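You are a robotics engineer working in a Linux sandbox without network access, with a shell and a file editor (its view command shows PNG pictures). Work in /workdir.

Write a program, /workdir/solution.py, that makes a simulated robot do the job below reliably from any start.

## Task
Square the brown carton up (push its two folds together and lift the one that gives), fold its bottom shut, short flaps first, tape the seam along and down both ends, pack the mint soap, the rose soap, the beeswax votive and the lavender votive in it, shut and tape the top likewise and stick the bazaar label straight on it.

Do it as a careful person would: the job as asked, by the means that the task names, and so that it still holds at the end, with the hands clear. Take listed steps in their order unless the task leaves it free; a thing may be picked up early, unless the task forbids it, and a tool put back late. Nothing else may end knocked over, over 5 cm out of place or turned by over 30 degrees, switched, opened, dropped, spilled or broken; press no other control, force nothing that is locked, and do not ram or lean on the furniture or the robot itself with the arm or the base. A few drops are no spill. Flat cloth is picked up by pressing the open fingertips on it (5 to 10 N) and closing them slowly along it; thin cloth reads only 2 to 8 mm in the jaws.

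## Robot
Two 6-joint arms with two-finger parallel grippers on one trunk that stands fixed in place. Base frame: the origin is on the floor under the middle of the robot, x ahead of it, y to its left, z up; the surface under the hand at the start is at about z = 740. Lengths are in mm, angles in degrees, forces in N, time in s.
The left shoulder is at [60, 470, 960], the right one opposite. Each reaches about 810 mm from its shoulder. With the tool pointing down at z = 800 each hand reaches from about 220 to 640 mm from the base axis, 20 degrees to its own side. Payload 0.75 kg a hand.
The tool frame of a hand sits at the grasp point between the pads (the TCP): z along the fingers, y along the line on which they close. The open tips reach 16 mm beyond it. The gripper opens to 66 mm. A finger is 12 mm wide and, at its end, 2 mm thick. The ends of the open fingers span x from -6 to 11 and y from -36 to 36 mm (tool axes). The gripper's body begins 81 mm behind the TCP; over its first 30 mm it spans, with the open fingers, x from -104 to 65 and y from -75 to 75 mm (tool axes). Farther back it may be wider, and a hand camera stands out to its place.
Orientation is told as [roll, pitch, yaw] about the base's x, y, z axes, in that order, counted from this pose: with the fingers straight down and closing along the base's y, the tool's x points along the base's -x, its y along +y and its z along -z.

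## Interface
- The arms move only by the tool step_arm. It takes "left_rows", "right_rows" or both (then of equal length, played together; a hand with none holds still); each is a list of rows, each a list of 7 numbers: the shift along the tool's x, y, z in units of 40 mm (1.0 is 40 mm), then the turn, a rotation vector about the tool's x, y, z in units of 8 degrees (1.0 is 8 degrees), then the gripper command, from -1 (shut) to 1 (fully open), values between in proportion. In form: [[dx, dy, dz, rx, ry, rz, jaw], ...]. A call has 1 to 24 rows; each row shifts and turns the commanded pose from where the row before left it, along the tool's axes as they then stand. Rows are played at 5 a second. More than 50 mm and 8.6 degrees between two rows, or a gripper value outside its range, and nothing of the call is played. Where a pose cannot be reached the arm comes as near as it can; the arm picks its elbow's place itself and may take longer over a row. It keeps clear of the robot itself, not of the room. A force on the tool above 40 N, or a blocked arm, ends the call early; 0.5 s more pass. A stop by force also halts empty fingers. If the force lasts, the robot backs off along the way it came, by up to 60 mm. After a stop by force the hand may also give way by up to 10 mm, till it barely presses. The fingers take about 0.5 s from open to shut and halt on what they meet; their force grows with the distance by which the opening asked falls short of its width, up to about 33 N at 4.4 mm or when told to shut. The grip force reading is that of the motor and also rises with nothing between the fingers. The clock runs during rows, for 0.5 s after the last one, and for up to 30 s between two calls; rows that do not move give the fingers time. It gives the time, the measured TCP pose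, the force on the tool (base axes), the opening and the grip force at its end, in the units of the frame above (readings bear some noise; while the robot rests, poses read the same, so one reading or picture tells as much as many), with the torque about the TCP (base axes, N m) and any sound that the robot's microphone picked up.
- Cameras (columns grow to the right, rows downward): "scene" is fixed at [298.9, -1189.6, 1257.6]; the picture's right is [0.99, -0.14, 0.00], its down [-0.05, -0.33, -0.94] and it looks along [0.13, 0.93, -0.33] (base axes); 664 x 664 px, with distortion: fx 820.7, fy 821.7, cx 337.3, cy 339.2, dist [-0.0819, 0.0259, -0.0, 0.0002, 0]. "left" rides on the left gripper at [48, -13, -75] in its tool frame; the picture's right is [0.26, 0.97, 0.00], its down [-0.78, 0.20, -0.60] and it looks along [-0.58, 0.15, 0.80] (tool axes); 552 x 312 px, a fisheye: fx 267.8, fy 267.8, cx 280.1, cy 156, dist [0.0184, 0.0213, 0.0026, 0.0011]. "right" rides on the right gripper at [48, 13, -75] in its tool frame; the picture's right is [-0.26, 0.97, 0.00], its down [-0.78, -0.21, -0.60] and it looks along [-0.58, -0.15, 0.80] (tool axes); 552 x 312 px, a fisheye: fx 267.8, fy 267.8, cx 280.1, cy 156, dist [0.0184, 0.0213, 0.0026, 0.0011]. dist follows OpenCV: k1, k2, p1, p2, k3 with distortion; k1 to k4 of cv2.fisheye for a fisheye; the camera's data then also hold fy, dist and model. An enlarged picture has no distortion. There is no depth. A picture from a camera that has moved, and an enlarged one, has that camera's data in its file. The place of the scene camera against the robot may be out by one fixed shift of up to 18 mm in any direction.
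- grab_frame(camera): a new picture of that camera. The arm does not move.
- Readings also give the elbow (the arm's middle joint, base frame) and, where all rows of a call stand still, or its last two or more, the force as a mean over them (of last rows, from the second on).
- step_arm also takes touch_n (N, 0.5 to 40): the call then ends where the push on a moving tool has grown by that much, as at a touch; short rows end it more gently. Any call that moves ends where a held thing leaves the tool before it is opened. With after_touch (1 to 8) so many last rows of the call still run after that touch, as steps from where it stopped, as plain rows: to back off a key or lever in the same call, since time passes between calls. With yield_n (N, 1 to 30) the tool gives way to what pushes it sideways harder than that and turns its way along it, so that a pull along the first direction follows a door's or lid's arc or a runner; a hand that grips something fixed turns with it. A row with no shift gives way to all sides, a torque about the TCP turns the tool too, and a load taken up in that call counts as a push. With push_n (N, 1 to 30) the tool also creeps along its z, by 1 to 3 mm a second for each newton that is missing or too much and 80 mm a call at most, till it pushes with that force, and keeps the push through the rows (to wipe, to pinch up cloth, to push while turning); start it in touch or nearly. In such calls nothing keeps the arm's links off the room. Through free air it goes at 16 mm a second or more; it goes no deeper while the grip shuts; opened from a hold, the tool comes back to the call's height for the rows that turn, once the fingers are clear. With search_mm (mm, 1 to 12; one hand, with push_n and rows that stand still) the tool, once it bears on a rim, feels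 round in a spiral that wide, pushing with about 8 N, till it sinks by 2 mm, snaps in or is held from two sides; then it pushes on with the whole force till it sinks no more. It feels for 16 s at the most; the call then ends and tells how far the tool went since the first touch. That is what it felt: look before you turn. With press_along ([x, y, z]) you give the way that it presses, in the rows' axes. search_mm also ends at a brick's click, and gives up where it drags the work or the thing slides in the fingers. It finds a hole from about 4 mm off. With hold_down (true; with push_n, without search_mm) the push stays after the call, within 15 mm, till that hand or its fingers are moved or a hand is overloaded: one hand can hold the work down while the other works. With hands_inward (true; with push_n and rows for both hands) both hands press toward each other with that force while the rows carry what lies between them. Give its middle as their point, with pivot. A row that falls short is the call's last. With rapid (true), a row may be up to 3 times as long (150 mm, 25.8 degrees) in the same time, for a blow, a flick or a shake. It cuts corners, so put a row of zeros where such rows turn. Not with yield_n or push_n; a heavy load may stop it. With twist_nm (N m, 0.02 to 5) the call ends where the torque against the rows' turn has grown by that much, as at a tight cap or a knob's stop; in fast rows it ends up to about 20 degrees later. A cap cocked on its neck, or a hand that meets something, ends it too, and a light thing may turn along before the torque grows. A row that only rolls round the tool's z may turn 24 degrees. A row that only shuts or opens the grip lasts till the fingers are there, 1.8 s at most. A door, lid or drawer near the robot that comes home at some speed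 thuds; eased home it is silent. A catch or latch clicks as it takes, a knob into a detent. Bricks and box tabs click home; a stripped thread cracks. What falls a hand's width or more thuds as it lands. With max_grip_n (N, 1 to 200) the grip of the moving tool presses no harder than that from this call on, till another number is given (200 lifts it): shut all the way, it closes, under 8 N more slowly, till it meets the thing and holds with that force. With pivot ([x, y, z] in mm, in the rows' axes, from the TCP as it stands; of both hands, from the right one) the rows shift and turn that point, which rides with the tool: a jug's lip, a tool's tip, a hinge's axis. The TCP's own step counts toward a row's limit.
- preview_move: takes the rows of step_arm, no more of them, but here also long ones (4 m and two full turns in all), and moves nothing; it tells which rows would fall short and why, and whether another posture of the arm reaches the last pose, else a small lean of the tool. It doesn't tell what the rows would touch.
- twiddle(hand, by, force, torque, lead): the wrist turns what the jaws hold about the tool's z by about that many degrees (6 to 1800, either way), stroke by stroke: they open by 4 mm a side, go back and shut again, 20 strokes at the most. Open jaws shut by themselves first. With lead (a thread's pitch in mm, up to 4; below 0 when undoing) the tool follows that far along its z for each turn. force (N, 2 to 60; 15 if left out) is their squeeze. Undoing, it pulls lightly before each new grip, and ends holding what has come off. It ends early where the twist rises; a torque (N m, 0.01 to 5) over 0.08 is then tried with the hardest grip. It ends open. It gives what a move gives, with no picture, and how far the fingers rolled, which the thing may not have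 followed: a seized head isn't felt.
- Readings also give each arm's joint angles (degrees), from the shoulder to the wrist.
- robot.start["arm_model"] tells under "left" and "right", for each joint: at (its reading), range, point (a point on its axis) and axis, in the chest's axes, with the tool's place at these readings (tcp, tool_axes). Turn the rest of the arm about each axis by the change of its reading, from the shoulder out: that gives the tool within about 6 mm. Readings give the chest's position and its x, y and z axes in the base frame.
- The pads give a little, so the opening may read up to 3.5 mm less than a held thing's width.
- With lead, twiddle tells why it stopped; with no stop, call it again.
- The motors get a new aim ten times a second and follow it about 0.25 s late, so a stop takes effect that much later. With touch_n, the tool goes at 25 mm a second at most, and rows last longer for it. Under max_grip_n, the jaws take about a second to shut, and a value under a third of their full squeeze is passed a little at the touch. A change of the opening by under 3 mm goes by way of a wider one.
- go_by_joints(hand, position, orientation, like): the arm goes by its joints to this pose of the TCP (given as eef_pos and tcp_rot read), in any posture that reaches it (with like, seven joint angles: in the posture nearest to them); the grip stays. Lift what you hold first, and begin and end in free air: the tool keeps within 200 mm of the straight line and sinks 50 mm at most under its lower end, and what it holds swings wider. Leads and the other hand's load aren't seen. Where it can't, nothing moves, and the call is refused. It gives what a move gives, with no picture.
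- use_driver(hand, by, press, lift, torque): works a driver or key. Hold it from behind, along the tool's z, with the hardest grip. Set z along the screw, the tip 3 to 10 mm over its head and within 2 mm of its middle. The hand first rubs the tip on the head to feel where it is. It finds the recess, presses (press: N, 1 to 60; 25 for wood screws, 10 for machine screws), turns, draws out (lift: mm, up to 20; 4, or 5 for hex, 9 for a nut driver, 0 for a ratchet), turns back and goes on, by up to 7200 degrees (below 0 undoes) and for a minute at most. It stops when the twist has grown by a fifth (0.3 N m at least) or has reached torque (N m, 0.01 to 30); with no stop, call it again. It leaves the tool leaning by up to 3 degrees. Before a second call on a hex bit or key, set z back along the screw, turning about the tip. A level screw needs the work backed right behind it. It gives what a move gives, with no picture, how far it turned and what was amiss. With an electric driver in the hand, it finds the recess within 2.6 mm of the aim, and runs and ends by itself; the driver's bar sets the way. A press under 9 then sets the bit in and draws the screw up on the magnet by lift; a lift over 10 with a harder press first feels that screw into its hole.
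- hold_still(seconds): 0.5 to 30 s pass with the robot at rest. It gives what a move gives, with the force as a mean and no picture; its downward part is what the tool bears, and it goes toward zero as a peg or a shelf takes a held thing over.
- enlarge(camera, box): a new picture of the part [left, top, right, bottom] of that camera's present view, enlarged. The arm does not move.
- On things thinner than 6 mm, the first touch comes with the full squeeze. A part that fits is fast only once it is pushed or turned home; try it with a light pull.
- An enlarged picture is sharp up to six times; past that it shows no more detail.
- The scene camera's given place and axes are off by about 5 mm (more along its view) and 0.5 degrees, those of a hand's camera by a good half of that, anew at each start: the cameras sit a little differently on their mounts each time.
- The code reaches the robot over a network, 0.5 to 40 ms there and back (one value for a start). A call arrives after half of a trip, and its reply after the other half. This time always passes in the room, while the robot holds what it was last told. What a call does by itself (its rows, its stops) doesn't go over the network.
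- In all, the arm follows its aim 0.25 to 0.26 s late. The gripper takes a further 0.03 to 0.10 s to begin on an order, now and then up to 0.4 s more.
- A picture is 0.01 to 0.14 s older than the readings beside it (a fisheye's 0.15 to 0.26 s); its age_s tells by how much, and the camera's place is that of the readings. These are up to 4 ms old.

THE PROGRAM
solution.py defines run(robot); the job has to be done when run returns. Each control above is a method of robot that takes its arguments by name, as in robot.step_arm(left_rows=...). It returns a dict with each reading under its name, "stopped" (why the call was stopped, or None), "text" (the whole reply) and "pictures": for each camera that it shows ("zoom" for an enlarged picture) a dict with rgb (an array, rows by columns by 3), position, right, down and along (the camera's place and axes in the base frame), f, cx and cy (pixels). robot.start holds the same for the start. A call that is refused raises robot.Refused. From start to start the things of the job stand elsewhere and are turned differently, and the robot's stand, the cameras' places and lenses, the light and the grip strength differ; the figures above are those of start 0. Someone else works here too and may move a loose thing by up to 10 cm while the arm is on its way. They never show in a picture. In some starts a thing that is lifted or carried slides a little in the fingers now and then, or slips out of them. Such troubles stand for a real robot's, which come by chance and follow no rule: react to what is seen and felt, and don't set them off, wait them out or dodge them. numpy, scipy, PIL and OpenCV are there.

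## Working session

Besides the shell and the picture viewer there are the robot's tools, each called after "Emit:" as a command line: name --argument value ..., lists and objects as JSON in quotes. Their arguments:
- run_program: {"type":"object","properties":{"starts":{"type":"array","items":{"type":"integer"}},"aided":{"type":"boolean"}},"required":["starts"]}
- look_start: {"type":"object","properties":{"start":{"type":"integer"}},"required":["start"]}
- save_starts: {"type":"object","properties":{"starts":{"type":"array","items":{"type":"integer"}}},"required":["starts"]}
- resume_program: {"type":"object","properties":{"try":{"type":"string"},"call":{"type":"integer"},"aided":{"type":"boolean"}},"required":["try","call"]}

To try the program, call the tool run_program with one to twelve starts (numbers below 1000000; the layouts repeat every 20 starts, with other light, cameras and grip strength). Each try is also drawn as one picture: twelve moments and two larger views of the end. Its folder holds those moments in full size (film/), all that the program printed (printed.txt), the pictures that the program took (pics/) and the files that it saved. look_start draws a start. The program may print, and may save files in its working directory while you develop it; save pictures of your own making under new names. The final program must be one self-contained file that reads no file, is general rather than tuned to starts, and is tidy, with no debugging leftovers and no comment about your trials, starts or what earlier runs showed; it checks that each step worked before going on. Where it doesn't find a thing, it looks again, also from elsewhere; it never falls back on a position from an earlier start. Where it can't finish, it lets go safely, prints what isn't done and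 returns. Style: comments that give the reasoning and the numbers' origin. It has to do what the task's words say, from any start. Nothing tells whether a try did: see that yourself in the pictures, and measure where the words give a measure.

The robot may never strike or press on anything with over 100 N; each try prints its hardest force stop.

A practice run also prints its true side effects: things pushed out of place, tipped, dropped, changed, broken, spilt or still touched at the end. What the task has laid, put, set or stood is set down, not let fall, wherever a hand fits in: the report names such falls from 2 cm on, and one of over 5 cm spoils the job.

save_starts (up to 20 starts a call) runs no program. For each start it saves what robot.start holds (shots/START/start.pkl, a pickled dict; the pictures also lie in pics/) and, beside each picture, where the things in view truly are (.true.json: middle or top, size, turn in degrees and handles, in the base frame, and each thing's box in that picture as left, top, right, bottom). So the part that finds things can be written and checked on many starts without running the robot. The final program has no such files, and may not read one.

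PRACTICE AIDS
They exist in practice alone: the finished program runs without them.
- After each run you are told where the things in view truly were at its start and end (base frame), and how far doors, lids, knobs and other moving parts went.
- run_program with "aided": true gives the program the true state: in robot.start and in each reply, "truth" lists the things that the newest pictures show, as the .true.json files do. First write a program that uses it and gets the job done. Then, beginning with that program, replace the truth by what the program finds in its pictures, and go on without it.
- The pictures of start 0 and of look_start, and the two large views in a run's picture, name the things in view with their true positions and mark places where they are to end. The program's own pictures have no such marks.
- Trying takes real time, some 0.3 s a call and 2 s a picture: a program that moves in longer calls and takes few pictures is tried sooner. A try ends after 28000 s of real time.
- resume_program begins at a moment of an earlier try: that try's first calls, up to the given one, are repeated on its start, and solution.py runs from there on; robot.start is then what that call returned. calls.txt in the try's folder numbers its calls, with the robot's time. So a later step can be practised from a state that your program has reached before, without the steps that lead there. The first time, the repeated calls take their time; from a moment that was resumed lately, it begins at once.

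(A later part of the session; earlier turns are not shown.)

```bash
cd /workdir; cat fin/09flaps.py fin/13job.py; cat dev.py all.py
```

```text
# ---------------------------------------------------------------- folding the flaps

# Tip paths as (inward, up) from a flap's crease. Once a flap is half over, a fingertip presses it down,
# with the hand at these leans so that it clears the crease.
PRESSING = [(62, 50, 74), (62, 34, 66), (60, 18, 58), (58, 4, 52)]
# With the forces (inward, down). The flap is ploughed over level first, as a fingertip that sticks drags the carton.
FAR_PLOUGH = [(-90, 60, 0, 0), (-40, 60, 0, 0), (-2, 62, 1, 0), (24, 60, 2, 1), (40, 54, 3, 2), (50, 46, 3, 3),
              (55, 36, 3, 4), (57, 25, 2, 6), (59, 14, 2, 7), (61, 5, 1, 11), (61, 3, 0, 20)]
STRADDLE = 38.0      # across the seam, between the two fingertips that hold both long flaps down
END_LOOKS = ("right", SEAM, 55), ("right", 90, 40), ("right", 40, 30)


def ploughing(c, k, along, marks, R, jaw=SHUT):
    """With open jaws, it is the rear fingertip that follows the marks."""
    ahead = R[:, 1] * np.sign(-c.out(k) @ R[:, 1]) * jaw / 2
    return [tip_row(c.by_hinge(k, inward, up, along) + ahead, R, jaw, -c.out(k) * level_force - Z * down_force)
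            for inward, up, level_force, down_force in marks]


def pointing(az, direction, roll):
    """Tool axes that are rolled about the level line at az, and then swung to point along direction."""
    axis = np.cross(heading(az), direction)
    return from_rotvec(axis / max(norm(axis), 1e-9) * math.degrees(math.asin(min(1, norm(axis))))) @ aim(az, 90, roll)


def clamping(hand, swing, centre, yaw, roll, lean, gap=0.0, force=10.0):
    """A shut fingertip on the middle of an end wall, pressing toward the other hand; unless level, it is swung aside."""
    az = yaw + 180 * (hand == "left")
    R = pointing(az, aim(az - swing * (lean < 90), lean)[:, 2], roll)
    return tip_row(centre - heading(az) * (LONG / 2 + BOARD + gap), R, SHUT, heading(az) * force)


class Folder(Opener):
    """Folds the flaps of the standing carton, and shifts it or turns it over."""

    def tip_over(self, hand, k, alongs, last_force):
        """Lays a finger nearly level on a flap's top edge, drags the flap over and stays pressing it down.

        Pushed from the side, the light carton would slide or shear; pressed from above, the table holds it.
        """
        c, options = self.carton, []
        first, force = min(c.folds[k], 40), 10 if k % 2 else 7      # what buckles a flap that wide, and half as much again
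        folds = np.linspace(first, 40, int((40 - first) / 10) + 2)
        for along, yaw, flat, roll in product(alongs, range(-30, 31, 10), (88, 81, 74), (0, 180)):
            def mark(inward, up, lean, push=0):
                return tip_row(c.by_hinge(k, inward, up, along), aim(azimuth(-c.out(k)) + yaw, lean, roll), SHUT, -Z * push)

            def on_edge(fold, lift, push=0):
                # The finger's lower edge begins 6 below its tip, and lies level at a lean of 72.
                ahead = np.interp(fold, (first, max(first, 15) + 0.1, 41), (16, 22, 10))
                return mark(FLAP * sind(fold) + ahead, FLAP * cosd(fold) + 6 + ahead * sind(flat - 72) + lift, flat, push)
            way = [on_edge(first, 35), on_edge(first, 9)] + [on_edge(fold, 0, force) for fold in folds]
            way += [mark(*each, push) for each, push in zip(PRESSING, (force, force, force + 2, last_force))]
            options.append((way, -abs(along) / 10 - abs(yaw) / 5 + (flat - 88) * (2 if first < -8 else 0.5)))
        self.park(*set(SIDE) - {hand})
        way = self.begin(self.choose(hand, options, SHUT, (f"carton flap {k}",), 10), "tip a flap over")
        self.move(hand, way[1])
        self.settle(hand)
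        off = self.arms[hand].at[2] - way[2].p[2] if self.feel(hand, -Z, 18, step=2, lag=2) else 0.0
        self.move(hand, *(row._replace(p=row.p + Z * off) for row in way[2:-4]), *way[-4:], STAY, speed=35)
        return way

    def bend_short(self, k):
        """Bends a short flap down level, from where it springs half way back."""
        hand = "right" if k else "left"
        way = self.tip_over(hand, k, (0, -15, 15), 11)
        self.move(hand, *(row._replace(push=NIL) for row in way[-2:-5:-1]), Row(way[-4].p + Z * 55), speed=60)
        self.park("left")

    def crease_short(self, k):
        """Squeezes a bent short flap against its own wall. It springs back by 45 %, and so comes to lie level."""
        c, options = self.carton, []
        az, first, r = azimuth(c.out(k)), c.folds[k], 43
        marks = [(r * sind(first) - 3, 80, OPEN), (r * sind(first) - 3, r * cosd(first) + 12, OPEN)]
        marks += [(r * sind(fold), r * cosd(fold) + 2, OPEN) for fold in np.linspace(first, 110, 5)]
        marks += [(33, -28, 45), (21, -37, 26), (9, -40, 10)]      # the inner fingertip, and the opening
        for roll, side, along in product((90, -90), (0, -10, 10), (0, -12, 12)):
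            R = aim(az, 0, roll) @ turn(Y, side)
            options.append(([tip_row(c.by_hinge(k, inward - jaw / 2, up, along), R, jaw) for inward, up, jaw in marks],
                            -abs(side) / 10 - abs(along) / 10))
        way = self.begin(self.choose("right", options, OPEN, (f"carton flap {k}", "carton wall")), "crease a short flap")
        self.move("right", *way[1:], STAY, STAY, speed=70)
        self.move("right", *way[-2:-6:-1], Row(way[0].p + Z * 5), speed=70)

    def fold_short_flaps(self):
        for k in (0, 2):
            for _ in range(6):
                fold = self.carton.folds[k]
                if fold > 84:      # any higher, and the long flaps jam on it
                    break
                if fold < 34:
                    self.bend_short(k)
                    self.see_carton({k: 45}, {k: 20}, {})
                else:
                    self.crease_short(k)
                    self.see_carton({k: 92}, {k: 68}, {k: 150}, {k: 92, 2 - k: 92}, {})
            if self.carton.folds[k] <= 84:
                raise Trouble("a short flap does not stay down")

    def shut_far_flap(self):
        """The left hand ploughs the far long flap over and ends with a fingertip on either side of the seam."""
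        c = self.carton
        options = [(ploughing(c, 3, 45, FAR_PLOUGH, aim(c.yaw + 90 + yaw, lean, 180), STRADDLE / sind(yaw)),
                    -abs(yaw - 55) / 5 - abs(lean - 60) / 3) for yaw, lean in product(range(45, 80, 10), range(45, 70, 5))]
        way = self.begin(self.choose("left", options, 55, ("carton",), other=self.other("left")), "shut the far long flap")
        self.steer("left", way[1:], c.out(3))
        self.move("right", Row(push=NIL), Row(self.right.p + Z * 60))

    def shut_long_flaps(self):
        """Shuts both long flaps; the left hand stays to hold them down."""
        for _ in range(3):
            self.centre()
            self.tip_over("right", 1, (0,), 18)
            if self.see_carton({1: 90}, {1: 45}, looks=(("left", -60, 40), ("left", -30, 25))).folds[1] > 78:
                self.shut_far_flap()
                folds = self.see_carton({3: 90}, {3: 65}, {1: 65, 3: 90}, looks=END_LOOKS).folds
                if min(folds[1], folds[3]) > 82:
                    return
            self.let_up(*SIDE)
            self.park("left")
            self.see_carton({1: 45, 3: 45}, {1: 45}, {1: 20, 3: 20})
        raise Trouble("the long flaps could not be shut")

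    def let_up(self, *hands):
        for hand in hands:
            if self.arms[hand].push.any():
                self.move(hand, Row(push=NIL), Row(self.arms[hand].p + Z * 70), speed=80)

    def clamp_plans(self, ways, what):
        """Both hands' plans, the best pair of those that ways(hand, sense, swing, roll) gives for either sense."""
        # The right wrist cannot point along the seam, and the left one has to keep off the robot's stand.
        swings = {"left": (0, 15, 30), "right": (33,)}
        pairs = [[self.choose(hand, [(ways(hand, sense, swing, roll), -swing / 2)
                                     for swing, roll in product(swings[hand], range(-180, 180, 30))], SHUT, ("carton",), 30)
                  for hand in SIDE] for sense in (1, -1)]
        pairs = [pair for pair in pairs if all(pair)]
        if not pairs:
            raise Trouble(f"no way is found to {what}")
        self.park(*SIDE)
        return {plan.hand: self.begin(plan, what) for plan in max(pairs, key=lambda pair: min(plan.worth for plan in pair))}

    def carry(self, over):
        """Takes the carton between two fingertips and slides it to the spot; with over, turns it over on the way."""
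        c = self.carton
        grasp = level(c.p, c.p[2] - 34 if over else c.p[2] + 5)      # by its centre of mass
        goal = level(self.spot, TABLE_Z + c.top[2] - grasp[2] + 1 if over else grasp[2])

        def way(hand, sense, swing, roll):
            lean, end = 72 if hand == "left" else 60, roll + 180 * sense * SIDE[hand] * over
            marks = [(grasp + Z * 60, c.yaw, roll, lean, 35, 0), (grasp, c.yaw, roll, lean, 25, 0),
                     (grasp, c.yaw, roll, lean, 0, 0), (grasp, c.yaw, roll, lean, 0, 10 if over else 6)]
            if over:      # in the air, the tips point at each other and roll as one
                marks += [(grasp + Z * 50, c.yaw, roll, lean)] + [(vec(415, -170, 945), 95, each, 90) for each in np.linspace(roll, end, 7)]
                marks += [(goal + Z * 50, SEAM, end, lean)]
            marks += [(goal, SEAM, end, lean, 0, 10 if over else 6), (goal, SEAM, end, lean, 0, 0),
                      (goal, SEAM, end, lean, 25, 0), (goal + Z * 80, SEAM, end, lean, 35, 0)]
            return [clamping(hand, swing, *mark) for mark in marks]

        ways = self.clamp_plans(way, "turn the carton over" if over else "shift the carton")
        self.together({hand: each[1:] for hand, each in ways.items()})
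        folds = np.roll(c.folds, 4) if over else c.folds
        self.note_carton(Carton.standing(*goal[:2], SEAM, 180 - c.skew if over else c.skew, *folds))
        self.park("left")
        self.see_carton()

    def centre(self):
        """Brings the carton back to where the gun reaches both of its ends."""
        for _ in range(4):
            off = self.carton.p - self.spot
            if abs(off[0]) < 16 and abs(off[1]) < 22 and abs(wrap(self.carton.yaw - SEAM)) < 6:
                return
            self.carry(False)
        raise Trouble("the carton could not be brought to its spot")


# ---------------------------------------------------------------- the job

class Job(Labeller):
    def steps(self):
        return [("look the table over", self.survey),
                ("square the carton", self.square),
                ("stand it on end", self.stand_up),
                ("fold the bottom's short flaps", self.fold_short_flaps),
                ("shut and tape the bottom", self.seal),
                ("turn the carton over", lambda: self.carry(True)),
                ("spread the top's long flaps", self.spread),
                *((f"pack the {name}", lambda name=name: self.pack(name)) for name in SLOTS),
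                ("fold the top's short flaps", self.fold_short_flaps),
                ("shut and tape the top", self.seal),
                ("stick the label on", self.stick_label),
                ("draw the hands back", lambda: self.park(*SIDE))]


import pickle, base64, time, zlib
np.set_printoptions(suppress=True, linewidth=200, precision=1)
LOG = open('log.txt', 'w'); REC = open('rec.pkl', 'wb'); VIEWS = open('views.pkl', 'wb')
def log(*a): print(*a, file=LOG, flush=True)
Base = [c for c in list(globals().values()) if isinstance(c, type) and issubclass(c, Body)][-1]
class Dev(Base):
    def __init__(s, robot):
        s.n = 0; s.truth = {}; s.fresh = set(); s.stage = ''; s.t = 0
        for t in robot.start.get('truth') or []: s.truth[t['name']] = t
        super().__init__(robot)
    def call(s, name, **k):
        s.n += 1
        r = super().call(name, **k); s.t = r.get('t', s.t)
        pickle.dump((s.n, name, k, {a: x for a, x in r.items() if a not in ('pictures', 'arm_model', 'text')}), REC); REC.flush()
        if r.get('pictures'): s.fresh = set(t['name'] for t in r.get('truth') or [])
        for t in r.get('truth') or []: s.truth[t['name']] = t
        if set((r.get('heard') or 'rip').split(', ')) - {'rip'}: log(f'  [{s.n}] heard', r['heard'])
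        if r.get('stopped'): log(f'  [{s.n}] STOP', r['stopped'][:80])
        if name == 'grab_frame' and k['camera'] != 'scene':
            h = k['camera']
            pickle.dump(dict(n=s.n, stage=s.stage, hand=h, pic=r['pictures'][h], truth=copy.deepcopy(s.truth), fresh=s.fresh,
                             arms={a.hand: (a.reading, a.opening, np.concatenate(a.errors)) for a in s.arms.values()}), VIEWS); VIEWS.flush()
        return r
    def fit_carton(s, *a):
        f = super().fit_carton(*a); log(f'   [{s.n}] see', f.x.round()[:8], round(f.share, 2), f.count); return f
    def begin(s, plan, what):
        if plan and (plan.gap < 3 or plan.worth < -16 or what.startswith('set')):
            z = plan.way[0].R[:, 2]; log(f'   [{s.n}] {plan.hand} {what}: gap {plan.gap:.0f} worth {plan.worth:.0f} az {azimuth(z):.0f} lean {np.degrees(np.arccos(-z[2])):.0f}')
        return super().begin(plan, what)
    def save(s, tag):
        """checkpoint for resume"""
        d = {k: v for k, v in s.__dict__.items() if k not in ('robot', 'arms', 'left', 'right', 'room', 'views')}
        plain = lambda v: ('Carton', v.__dict__) if isinstance(v, Carton) else ('Box', tuple(v)) if isinstance(v, Box) else ('Errors', tuple(v)) if isinstance(v, Errors) else ('Row', tuple(v)) if isinstance(v, Row) else ('', v)
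        state = ({k: plain(v) for k, v in d.items()}, {n: [plain(x) for x in bs] for n, bs in s.room.items()}, {h: {k: plain(v) for k, v in a.__dict__.items()} for h, a in s.arms.items()})
        open(f'ck_{s.n}_{tag}.txt', 'w').write(base64.b64encode(zlib.compress(pickle.dumps(state))).decode())
    def load(s, text):
        def full(kind, v):
            if kind == 'Carton': c = Carton.__new__(Carton); c.__dict__.update(v); return c
            return globals()[kind](*v) if kind else v
        d, room, arms = pickle.loads(zlib.decompress(base64.b64decode(text)))
        s.__dict__.update({k: full(*v) for k, v in d.items()}); s.room.clear(); s.room.update({n: [full(*x) for x in bs] for n, bs in room.items()})
        for h, a in s.arms.items(): a.__dict__.update({k: full(*v) for k, v in arms[h].items()}); a.read(s.robot.start)
    def snap(s, name, centre, half=230):
        if not hasattr(s, 'scene'): s.scene = {k: v for k, v in s.call('grab_frame', camera='scene')['pictures']['scene'].items() if k != 'rgb'}
        c = s.scene; d = centre - vec(*c['position']); d = vec(d @ c['right'], d @ c['down'], d @ c['along']); px = d[:2] / d[2] * c['f'] + vec(c['cx'], c['cy'])
        r = min(c['f'] * half / norm(d), 331); px = np.clip(px, r, 663 - r)
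        im = s.call('enlarge', camera='scene', box=[int(a) for a in (*(px - r), *(px + r))])['pictures']['zoom']['rgb']
        cv2.imwrite(f's{s.n:03d}_{name}.jpg', np.asarray(im)[..., ::-1])
    def tell(s, tag=''):
        T = s.truth; g = lambda n, k='now': T.get('brown carton ' + n, {}).get(k, np.nan)
        log(f'[{s.n}] t={s.t:.0f} {tag} | inside', np.array(g('inside', 'centre')), g('inside', 'yaw'), 'tilt', g('inside', 'tilt'), 'walls', [g(n + ' wall') for n in ('left', 'right', 'back')],
            'bottom', [g(n + ' bottom flap') for n in ('left', 'right', 'front', 'back')], 'top', [g(n + ' top flap') for n in ('left', 'right', 'front', 'back')])
def guarded(f):
    def run(robot):
        b = Dev(robot)
        if STATE: b.load(STATE)
        try: f(b)
        except Trouble as e: log(f'[{b.n}] TROUBLE', b.stage, e); b.snap('trouble', vec(420, -200, 820), 380)
        except Exception: import traceback; log(traceback.format_exc()[-900:])
    return run
def guninfo(b, tag=''):
    t = b.truth['red tape gun']; a = b.right; p, R = b.gun; f = getattr(b, 'gun_fit', None)
    log(f'[{b.n}] gun', tag, 'fresh', 'red tape gun' in b.fresh, 'true in tool', a.axes.T @ (vec(*t['centre']) - a.at), 'fit', p, f and (f.x, round(f.share, 2), f.count), 'o', a.opening)
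    log('     ', {k: v for k, v in t.items() if k not in ('name', 'box')})
def traced(name,fmt):
    f=getattr(Dev,name)
    def g(s,*a,**k):
        h=len(s.heard); r=f(s,*a,**k); log(f'    [{s.n}]',name,fmt(s,a,r),s.heard[h:].count('rip') if name!='lay_strip' else ''); return r
    setattr(Dev,name,g)
def unfolded(b,v):
    c=b.carton; s,u=np.meshgrid(np.arange(-200,200,.5),np.arange(-60,60,.5))
    P=c.top+np.clip(s,-113.4,113.4)[...,None]*c.R[:,0]+u[...,None]*c.R[:,1]-Z*np.maximum(np.abs(s)-113.4,0)[...,None]
    px=v.pixels(P).astype(np.float32); im=cv2.remap(v.rgb[...,::-1],px[...,0],px[...,1],cv2.INTER_CUBIC)
    for x in range(-180,201,20): cv2.putText(im,str(x),((x+200)*2-10,10),0,.3,(0,0,0))
    return im
@guarded
def run(b):
    steps=b.steps(); first=getattr(b,'done',0)
    for i,(what,step) in list(enumerate(steps))[first:]:
        b.stage=what; step(); b.done=i+1; b.__dict__.pop('gun_fit',None)
        if i in (1,3,4,6,10,11,12): b.tell(what)
        if i in (4,10,12,13): b.snap(what[-6:].replace(' ',''),b.carton.p+Z*20,200)
        b.save(str(i))
traced('lay_strip',lambda s,a,r:r)
traced('press_wall',lambda s,a,r:r)
traced('feel',lambda s,a,r:r) if 0 else 0
```

View /workdir/pics/a.png

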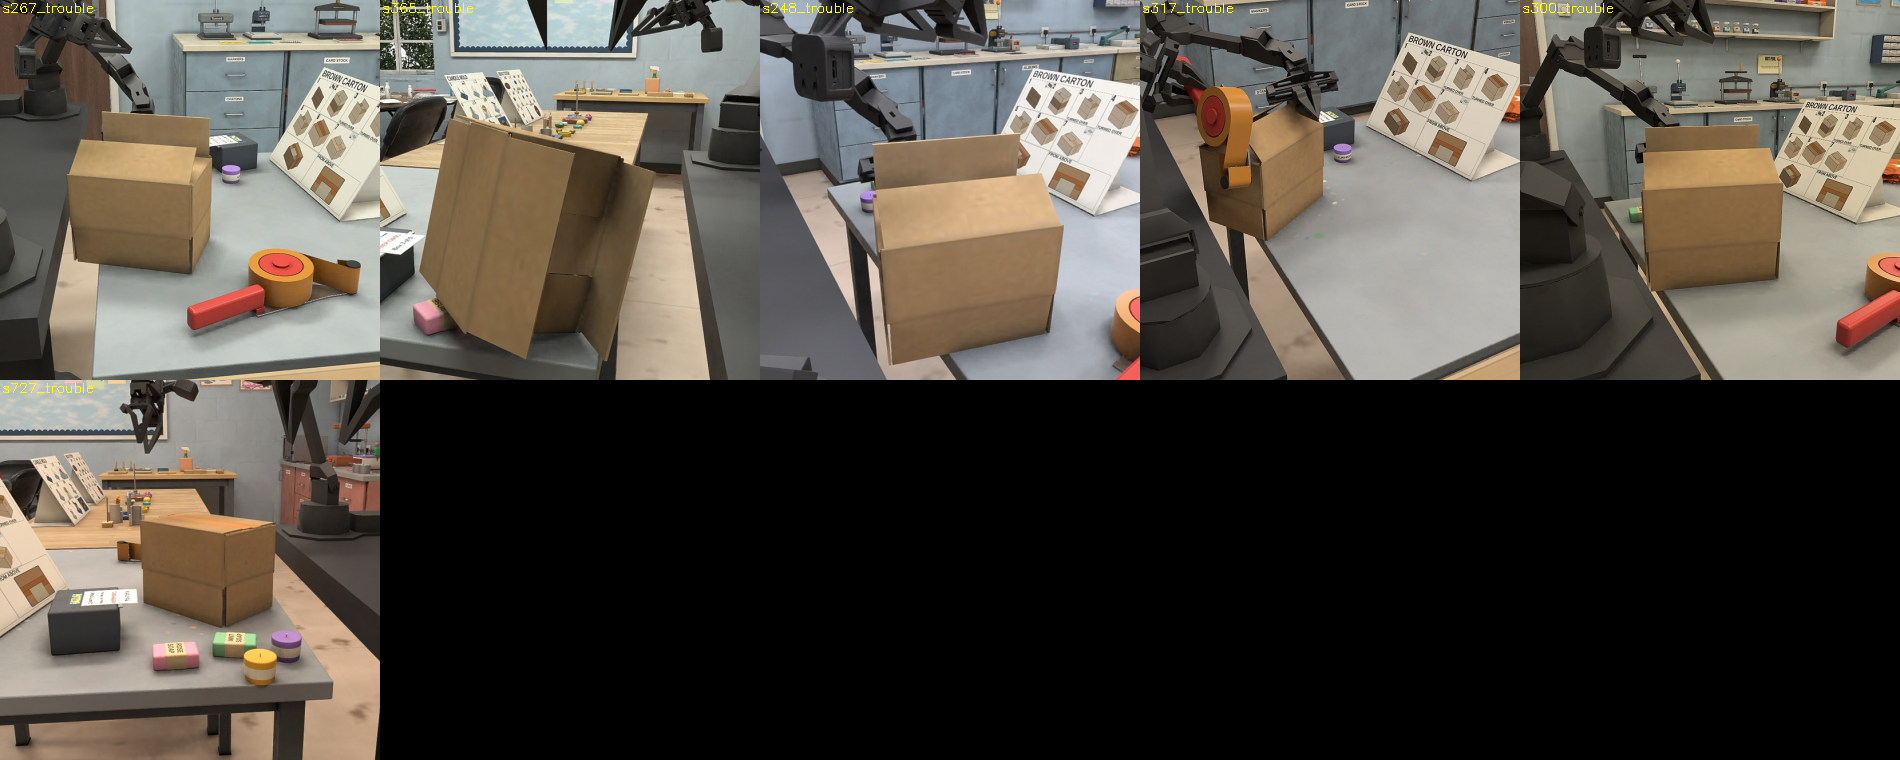

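```bash
cd /workdir; cat /tmp/a2.py; python3 /tmp/a2.py 080_start0 228 260 365 -227 131
```

```text
import sys; sys.path.insert(0,'/workdir')
from flib import *
run,a,b=sys.argv[1],int(sys.argv[2]),int(sys.argv[3])
c=Carton.standing(*map(float,sys.argv[4:7]),88,*[0]*8) if len(sys.argv)<8 else Carton.standing(*map(float,sys.argv[4:7]),88,*[90]*8)
for n,name,k,r,o in trace(run,a,b):
    print(n,len(k.get('left_rows',[])),len(k.get('right_rows',[])),*[f"{h[0]} {((o[h][0]-c.top)@c.R).round()} o{r[h+'_opening']:.0f} F{(vec(*r[h+'_wrist_force'])@c.R).round()}" for h in SIDE],r.get('heard') or '')
228 0 3 l [ 382. -271.  160.] o66 F[-0.  0.  0.] r [ 2. 40. 93.] o0 F[ 1. -1.  5.] 
229 0 1 l [ 382. -271.  160.] o66 F[ 1. -0.  1.] r [ 1. 40. 91.] o0 F[-1. -1.  4.] 
230 0 1 l [ 382. -271.  161.] o66 F[0. 0. 1.] r [ 1. 40. 89.] o0 F[-0. -1.  4.] 
231 0 1 l [ 382. -271.  161.] o66 F[ 0.  0. -0.] r [ 1. 40. 88.] o0 F[-1. -1.  4.] 
232 0 1 l [ 382. -271.  161.] o66 F[ 1. -0. -0.] r [ 1. 40. 86.] o0 F[-0. -1.  4.] 
233 0 1 l [ 382. -271.  161.] o66 F[0. 0. 1.] r [ 1. 40. 85.] o0 F[-0. -1.  7.] 
234 0 1 l [ 382. -271.  161.] o66 F[-1.  0.  1.] r [ 1. 39. 85.] o0 F[0. 0. 9.] 
235 0 1 l [ 382. -271.  161.] o66 F[ 0. -1.  0.] r [ 2. 40. 85.] o0 F[-1. -3. -6.] 
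236 0 24 l [ 382. -271.  161.] o66 F[ 1.  0. -1.] r [  2. -11.   1.] o0 F[ 1. -1. 10.] 
238 10 0 l [172. -64. 147.] o66 F[18. -1. -7.] r [  2. -11.   1.] o0 F[ 2. -1. 10.] 
240 24 0 l [105. -82. 148.] o66 F[-18.   6.   6.] r [  2. -12.   0.] o0 F[-0. -2. 11.] 
241 12 0 l [ 88. -55. 201.] o66 F[-13.   7.   3.] r [  2. -12.   0.] o0 F[ 1. -2. 11.] 
243 24 0 l [ 70. -99. 124.] o54 F[-1.  0.  4.] r [  2. -12.   0.] o0 F[ 1. -4. 10.] 
244 24 0 l [  55. -147.   83.] o54 F[-0.  0.  2.] r [  2. -12.   0.] o0 F[ 0. -3. 11.] 
245 8 0 l [  63. -148.   54.] o54 F[ 3. -0.  2.] r [  2. -12.   0.] o0 F[ 1. -3. 12.] 
246 1 0 l [  63. -146.   55.] o54 F[1. 1. 2.] r [  2. -12.   0.] o0 F[ 1. -2. 11.] 
247 1 0 l [  63. -147.   55.] o54 F[-10.  -1.  -2.] r [  2. -12.   0.] o0 F[ 1. -3. 11.] 
248 1 0 l [  62. -147.   55.] o54 F[-4.  1. -3.] r [  2. -12.   0.] o0 F[ 0. -3. 11.] 
249 5 0 l [ 62. -97.  52.] o54 F[-18.   0.  -2.] r [  2. -12.   0.] o0 F[ 0. -3. 11.] 
250 4 0 l [ 58. -77.  58.] o54 F[14. -5. -2.] r [  2. -10.  -3.] o0 F[ 1.  1. 12.] 
251 4 0 l [ 64. -12.  58.] o54 F[14. -4.  1.] r [  1.  -7. -10.] o0 F[-1.  0.  4.] 
252 1 0 l [ 65. -10.  52.] o54 F[-1. -1.  5.] r [  1.  -7. -10.] o0 F[0. 0. 4.] 
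253 1 0 l [65. -7. 43.] o54 F[-2. -2.  4.] r [  1.  -7. -10.] o0 F[-0.  0.  4.] 
254 1 0 l [66. -4. 30.] o54 F[-1. -3.  5.] r [  0.  -6. -10.] o0 F[0. 0. 4.] 
255 1 0 l [66. -2. 15.] o54 F[-0. -1.  5.] r [  0.  -6. -10.] o0 F[-0.  1.  4.] 
256 1 0 l [67.  0.  1.] o54 F[-0. -1.  5.] r [  0.  -6. -10.] o0 F[-1.  1.  5.] 
257 1 0 l [ 68.   2. -20.] o54 F[-1.  0.  5.] r [  1.  -6. -10.] o0 F[-1.  0.  4.] 
258 1 0 l [ 73.  -0. -42.] o54 F[ 1. -0.  3.] r [  1.  -6. -10.] o0 F[ 0. -2.  5.] 
259 0 6 l [ 73.  -1. -44.] o54 F[ 3. -1.  2.] r [  3. -10.  65.] o0 F[ 1. -1. -6.] 
260 0 16 l [ 73.  -1. -45.] o54 F[ 3. -0.  2.] r [-210.   11.  107.] o66 F[ 7. 10. -4.] 
```

```bash
cd /workdir; cat fin/04arm.py
```

```text
# ---------------------------------------------------------------- driving the arms

# The joints' friction and give, from readings in free air and against the table.
DEAD_BAND = vec(0.14, 0.62, 0.4, 0.2, 0.22, 0.2)      # how far a joint trails its command
SAG = vec(0, -0.8, -0.42, 0, 0, 0)                    # what the arm's own weight adds to that
STIFF = vec(72, 330, 280, 40, 80, 20)                 # N m a radian
ROW_MM, ROW_DEG = 36.0, 6.2      # a row's limits (50 mm, 8.6 degrees), less room for the lead on friction
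OPEN, SHUT = 66.0, 0.0
NO_LOAD = np.zeros((0, 4))      # a load is a list of balls in the tool's frame

# A wanted pose with the jaws' opening and the force to push with; what is left out stays as it was.
Row = namedtuple("Row", "p R jaw push q", defaults=(None,) * 5)
STAY = Row()
Plan = namedtuple("Plan", "hand way qs gap worth")


def tip_row(tip, R, jaw=None, push=None):
    return Row(tcp(tip, R), R, jaw, push)


class Errors(namedtuple("Errors", "joints shift camera tilt")):
    """How an arm truly differs from its readings: its joints' zeros, its shoulder's place and its camera's mount."""

    @classmethod
    def of(cls, x):
        return cls(*np.split(x, [6, 9, 12]))

    def true_pose(self, hand, p, R, q):
        (p0, R0), (p1, R1) = tool_pose(hand, q), tool_pose(hand, q + self.joints)
        return p + p1 - p0 + self.shift, R1 @ R0.T @ R


class Arm:
    """One arm: where it truly is (at, axes), what is wanted (p, R, q), and the command sent to get that."""

    def __init__(self, hand, reply):
        self.hand, self.errors = hand, Errors.of(np.zeros(15))
        self.bias, self.push, self.load = SAG.copy(), NIL, NO_LOAD
        self.jaw = min(OPEN, reply[hand + "_opening"])
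        self.read(reply)
        self.restart(*self.neutral())

    def read(self, reply):
        h = self.hand
        self.reading = (vec(*reply[h + "_eef_pos"]),
                        Rotation.from_euler("xyz", reply[h + "_tcp_rot"], degrees=True).as_matrix() @ DOWN,
                        np.delete(vec(*reply[h + "_joint angles"]), 2))
        self.opening = reply[h + "_opening"]
        self.correct(self.errors)

    def correct(self, errors):
        self.errors = errors
        self.at, self.axes = errors.true_pose(self.hand, *self.reading)
        self.joints = self.reading[2] + errors.joints

    @property
    def tip(self):
        return self.at + self.axes[:, 2] * 16

    @property
    def busy(self):
        return self.push.any() or len(self.load) > 0

    def pose(self, q):
        p, R = tool_pose(self.hand, q)
        return p + self.errors.shift, R

    def posture(self, p, R, like):
        return nearest_posture(self.hand, p - self.errors.shift, R, like)

    def command(self, q, lead=0.0):
        return tool_pose(self.hand, q - self.errors.joints + self.bias + lead)

    def present(self):
        """The posture that puts the tool where it stands; near the wrist's dead point, the joints as read."""
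        found = postures(self.hand, self.at - self.errors.shift, self.axes)
        return next((q for q in found if np.abs(q - self.joints).max() < 10), self.joints)

    def neutral(self):
        """The command that would hold the tool where it stands."""
        return self.command(self.present())

    def restart(self, p, R):
        """The command is known to be this pose; what is wanted is where the tool stands."""
        self.sent, self.push = (p, R), NIL
        self.p, self.R, self.q = self.at, self.axes, self.joints
        q = nearest_posture(self.hand, p, R, self.reading[2])
        self.lead = np.zeros(6) if q is None else np.clip((q - self.reading[2] - self.bias) / DEAD_BAND, -1, 1)

    def resync(self):
        """After a move through free air: the command must be the one that leaves the tool here."""
        self.p, self.R, self.q = self.at, self.axes, self.present()
        self.sent = self.command(self.q, self.lead * DEAD_BAND)

    def balls(self, jaw=None):
        return np.vstack([hand_balls(self.hand, max(self.jaw, self.opening) if jaw is None else jaw), self.load])

    def filled(self, way):
        """The way from the wanted pose on, with nothing left out."""
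        rows = [Row(self.p, self.R, self.jaw, self.push)]
        for row in way:
            rows.append(Row(*(old if new is None else new for old, new in zip(rows[-1], row))))
        return rows

    def glide(self, start, goal, jaw, speed):
        """Rows that turn all joints evenly to a posture, which also passes the wrist's dead point."""
        marks = np.linspace(0, 1, 41)
        places, axes = self.pose(start + (goal - start) * marks[:, None])
        spins = np.array([norm(rotvec(a.T @ b)) for a, b in zip(axes, axes[1:])])
        cost = np.maximum(norm(np.diff(places, axis=0)) / min(ROW_MM, speed / 5), spins / ROW_DEG)
        total = np.r_[0, np.cumsum(np.maximum(cost, np.abs(goal - start).max() / 40 / 12) + 1e-6)]
        ts = np.interp(np.linspace(0, total[-1], math.ceil(total[-1]) + 1)[1:], total, marks)
        return [Row(*self.pose(q), jaw, NIL, q) for q in start + (goal - start) * ts[:, None]]

    def steps(self, rows):
        """Each wanted row with its posture, its lead on the friction and its command."""
        last, lead, steps = self.q, self.lead, []
        for row in rows:
            q = self.posture(row.p, row.R, last) if row.q is None else row.q
            if q is None or np.abs(q - last).max() > 45:
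                raise Trouble(f"the {self.hand} arm cannot reach {np.round(row.p)} that way")
            lead = np.clip(lead + (q - last) / 0.12, -1, 1)
            # To push, each joint is told to go on by as much as it gives under that force.
            elbow, wrist, axes, _ = chain(self.hand, q)
            levers = row.p - np.array([shoulder(self.hand)] * 2 + [elbow] + [wrist] * 3)
            give = np.degrees(np.cross(axes, levers) @ row.push / 1000 / STIFF)
            steps.append((row._replace(q=q), lead, self.command(q, lead * DEAD_BAND + give)))
            last = q
        return steps

    def encode(self, steps):
        """The steps as step_arm takes them, and the commands that they come to within its limits."""
        (p0, R0), rows, commands = self.sent, [], []
        for row, _, (p, R) in steps:
            shift, spin = R0.T @ (p - p0), rotvec(R0.T @ R)
            shift, spin = shift * 49.5 / max(norm(shift), 49.5), spin * 8.5 / max(norm(spin), 8.5)
            p0, R0 = p0 + R0 @ shift, R0 @ from_rotvec(spin)
            rows.append([float(a) for a in (*shift / 40, *spin / 8, np.clip(row.jaw / 33 - 1, -1, 1))])
            commands.append((p0, R0))
        return rows, commands

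    def played(self, steps, commands, stop):
        (self.p, self.R, self.jaw, self.push, self.q), self.lead, _ = steps[-1]
        self.sent = commands[-1]
        if stop:      # the command is then the measured pose
            self.restart(*self.neutral())


class Body:
    """The robot's calls, with both arms' true poses kept in the base frame."""

    def __init__(self, robot):
        self.robot, self.room, self.heard = robot, Room(), ""
        self.arms = {hand: Arm(hand, robot.start) for hand in SIDE}
        self.left, self.right = self.arms.values()

    def call(self, name, **arguments):
        try:
            reply = getattr(self.robot, name)(**arguments)
        except self.robot.Refused as refusal:
            raise Trouble(f"a call was refused: {refusal}") from refusal
        if "left_eef_pos" in reply:
            for arm in self.arms.values():
                arm.read(reply)
        self.heard += f"{reply.get('heard') or ''} "
        return reply

    def play(self, rows, may_stop=False, **options):
        """Plays wanted rows for one hand or both. A stop is Trouble, or else its reason is returned."""
        while any(rows.values()):
            steps = {hand: self.arms[hand].steps(some)[:24] for hand, some in rows.items()}
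            coded = {hand: self.arms[hand].encode(some) for hand, some in steps.items()}
            stop = self.call("step_arm", **{hand + "_rows": coded[hand][0] for hand in rows}, **options)["stopped"]
            named = re.search(r"row (\d+)", stop or "")
            count = int(named.group(1)) if named else 24
            for hand in rows:
                self.arms[hand].played(steps[hand][:count], coded[hand][1], stop)
            # A flap that springs from between the fingers also stops the call, which is no harm.
            if stop and ("left the tool" not in stop or any(len(self.arms[hand].load) for hand in rows)):
                if may_stop:
                    return stop
                raise Trouble(f"the {' and '.join(rows)} hand was stopped: {stop}")
            rows = {hand: some[count:] for hand, some in rows.items()}
        return None

    def together(self, ways, speed=60.0, **options):
        """Moves the hands along straight legs, leg by leg in step."""
        rows = {hand: [] for hand in ways}
        ways = [self.arms[hand].filled(way) for hand, way in ways.items()]
        for legs in zip(*(zip(way, way[1:]) for way in ways)):
            spins = [rotvec(a.R.T @ b.R) for a, b in legs]
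            n = math.ceil(max(*(norm(b.p - a.p) / min(ROW_MM, speed / 5) for a, b in legs),
                              *(norm(spin) / ROW_DEG for spin in spins), 1) - 1e-6)
            for some, (a, b), spin in zip(rows.values(), legs, spins):
                some += [Row(a.p + (b.p - a.p) * t, a.R @ from_rotvec(spin * t), b.jaw, a.push + (b.push - a.push) * t)
                         for t in np.arange(1, n + 1) / n]
        return self.play(rows, **options)

    def move(self, hand, *way, **options):
        return self.together({hand: way}, **options)

    def steer(self, hand, way, across):
        """Follows a way against a load: what the tool is off along across at one row is made up from the next on."""
        slack = 0.0
        for row in way:
            self.move(hand, row._replace(p=row.p + across * slack))
            slack = np.clip(slack + 0.8 * (row.p - self.arms[hand].at) @ across, -25, 25)

    def other(self, hand):
        """The balls round the other arm."""
        arm = self.left if hand == "right" else self.right
        points, radii = arm_balls(arm.hand, arm.q, arm.balls())
        return points[0], radii

    def choose(self, hand, options, jaw=SHUT, skip=(), enough=20.0, other=None):
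        """Of several (way, merit), the one that the arm follows best and with most room; None if it reaches none."""
        best, balls = None, self.arms[hand].balls(jaw)
        for way, merit in sorted(options, key=lambda option: -option[1]):
            if best and merit + enough <= best.worth:
                break
            way = self.arms[hand].filled(way)[1:] if any(row.p is None or row.R is None for row in way) else way
            strain, qs = follow(hand, way)
            if qs is not None and not (best and merit + enough - 20 * strain <= best.worth):
                # The table's height is known well, so the hand may come 15 mm nearer to it than to other things.
                gap = min(gaps.min() + 15 * (name == "table")
                          for name, gaps in self.room.gaps(hand, qs, balls, other, skip).items())
                # A millimetre of overlap weighs three times as much as one of spare room.
                worth = merit + min(gap, enough) + 2 * min(gap, 0) - 20 * strain - norm(qs[0] - self.arms[hand].q) / 100
                if not best or worth > best.worth:
                    best = Plan(hand, way, qs, gap, worth)
        return best

    def go(self, hand, row, like=None, speed=200.0):
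        """Goes to a pose through free air, round what stands in the room."""
        arm = self.arms[hand]
        jaw = arm.jaw if row.jaw is None else row.jaw
        if np.abs(arm.joints - arm.q).max() > 20:      # the wrist has gone the other way round its dead point
            arm.resync()
        goal = arm.posture(row.p, row.R, arm.q if like is None else like)
        for _ in range(3):
            balls = arm.balls(max(jaw, arm.opening))
            vias = goal is not None and self.room.route(hand, arm.q, goal, balls, self.other(hand))
            if not vias:
                raise Trouble(f"the {hand} arm finds no way to {np.round(row.p)}")
            rows = [each for a, b in zip([arm.q] + vias, vias) for each in arm.glide(a, b, jaw, speed)]
            self.play({hand: rows + rows[-1:]})
            if norm(arm.at - row.p) < 12 and np.abs(arm.joints - goal).max() < 4:
                return
            arm.resync()
        raise Trouble(f"the {hand} arm stays short of {np.round(row.p)}")

    def settle(self, *hands):
        """In free air: takes out what is left between the wanted pose and the true one."""
        for _ in range(3):
            arms = [arm for arm in map(self.arms.get, hands) if norm(arm.p - arm.at) > 1.5]
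            if not arms:
                return
            for arm in arms:
                error = arm.q - arm.joints
                off = np.abs(error) > 0.14
                # Only a joint that was pulled the right way and fell short shows a lasting load.
                arm.bias += np.where(off & (arm.lead * error > 0), np.clip(error, -1, 1), 0)
                arm.lead = np.where(off, np.sign(error), arm.lead)
            self.together({arm.hand: [STAY] for arm in arms})

    def begin(self, plan, what):
        """Goes to the start of a planned way and returns that way."""
        if plan is None:
            raise Trouble(f"no way is found to {what}")
        self.go(plan.hand, plan.way[0], plan.qs[0])
        self.settle(plan.hand)
        return plan.way

    def feel(self, hand, direction, reach, step=3.0, lag=3.0):
        """Steps along a direction and tells whether the hand was held up; it is left pressing by about lag mm.

        Friction makes the force reading jump by 10 N in free air, so a touch is told by the tool falling
        behind its command instead; and as a joint may stick for one step, it has to do so twice.
        """
        arm = self.arms[hand]
        behind = [(arm.p - arm.at) @ direction] * 3
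        for _ in range(math.ceil(reach / step) + 2):
            if self.move(hand, Row(arm.p + direction * step), may_stop=True):
                return True
            behind.append((arm.p - arm.at) @ direction)
            excess = behind[-1] - np.median(behind[-5:-2])
            if excess > max(lag, 1.3 * step) and min(np.diff(behind[-3:])) > 0.5 * step:
                self.move(hand, Row(arm.p - direction * (excess - lag)))
                return True
        return False

    def look(self, hand):
        arm = self.arms[hand]
        view = View(self.call("grab_frame", camera=hand)["pictures"][hand], hand, *arm.reading).corrected(arm.errors)
        for each in self.arms.values():
            points, radii = arm_balls(each.hand, each.joints, hand_balls(each.hand, each.opening))
            view.hide(points[0], radii)
        return view
```

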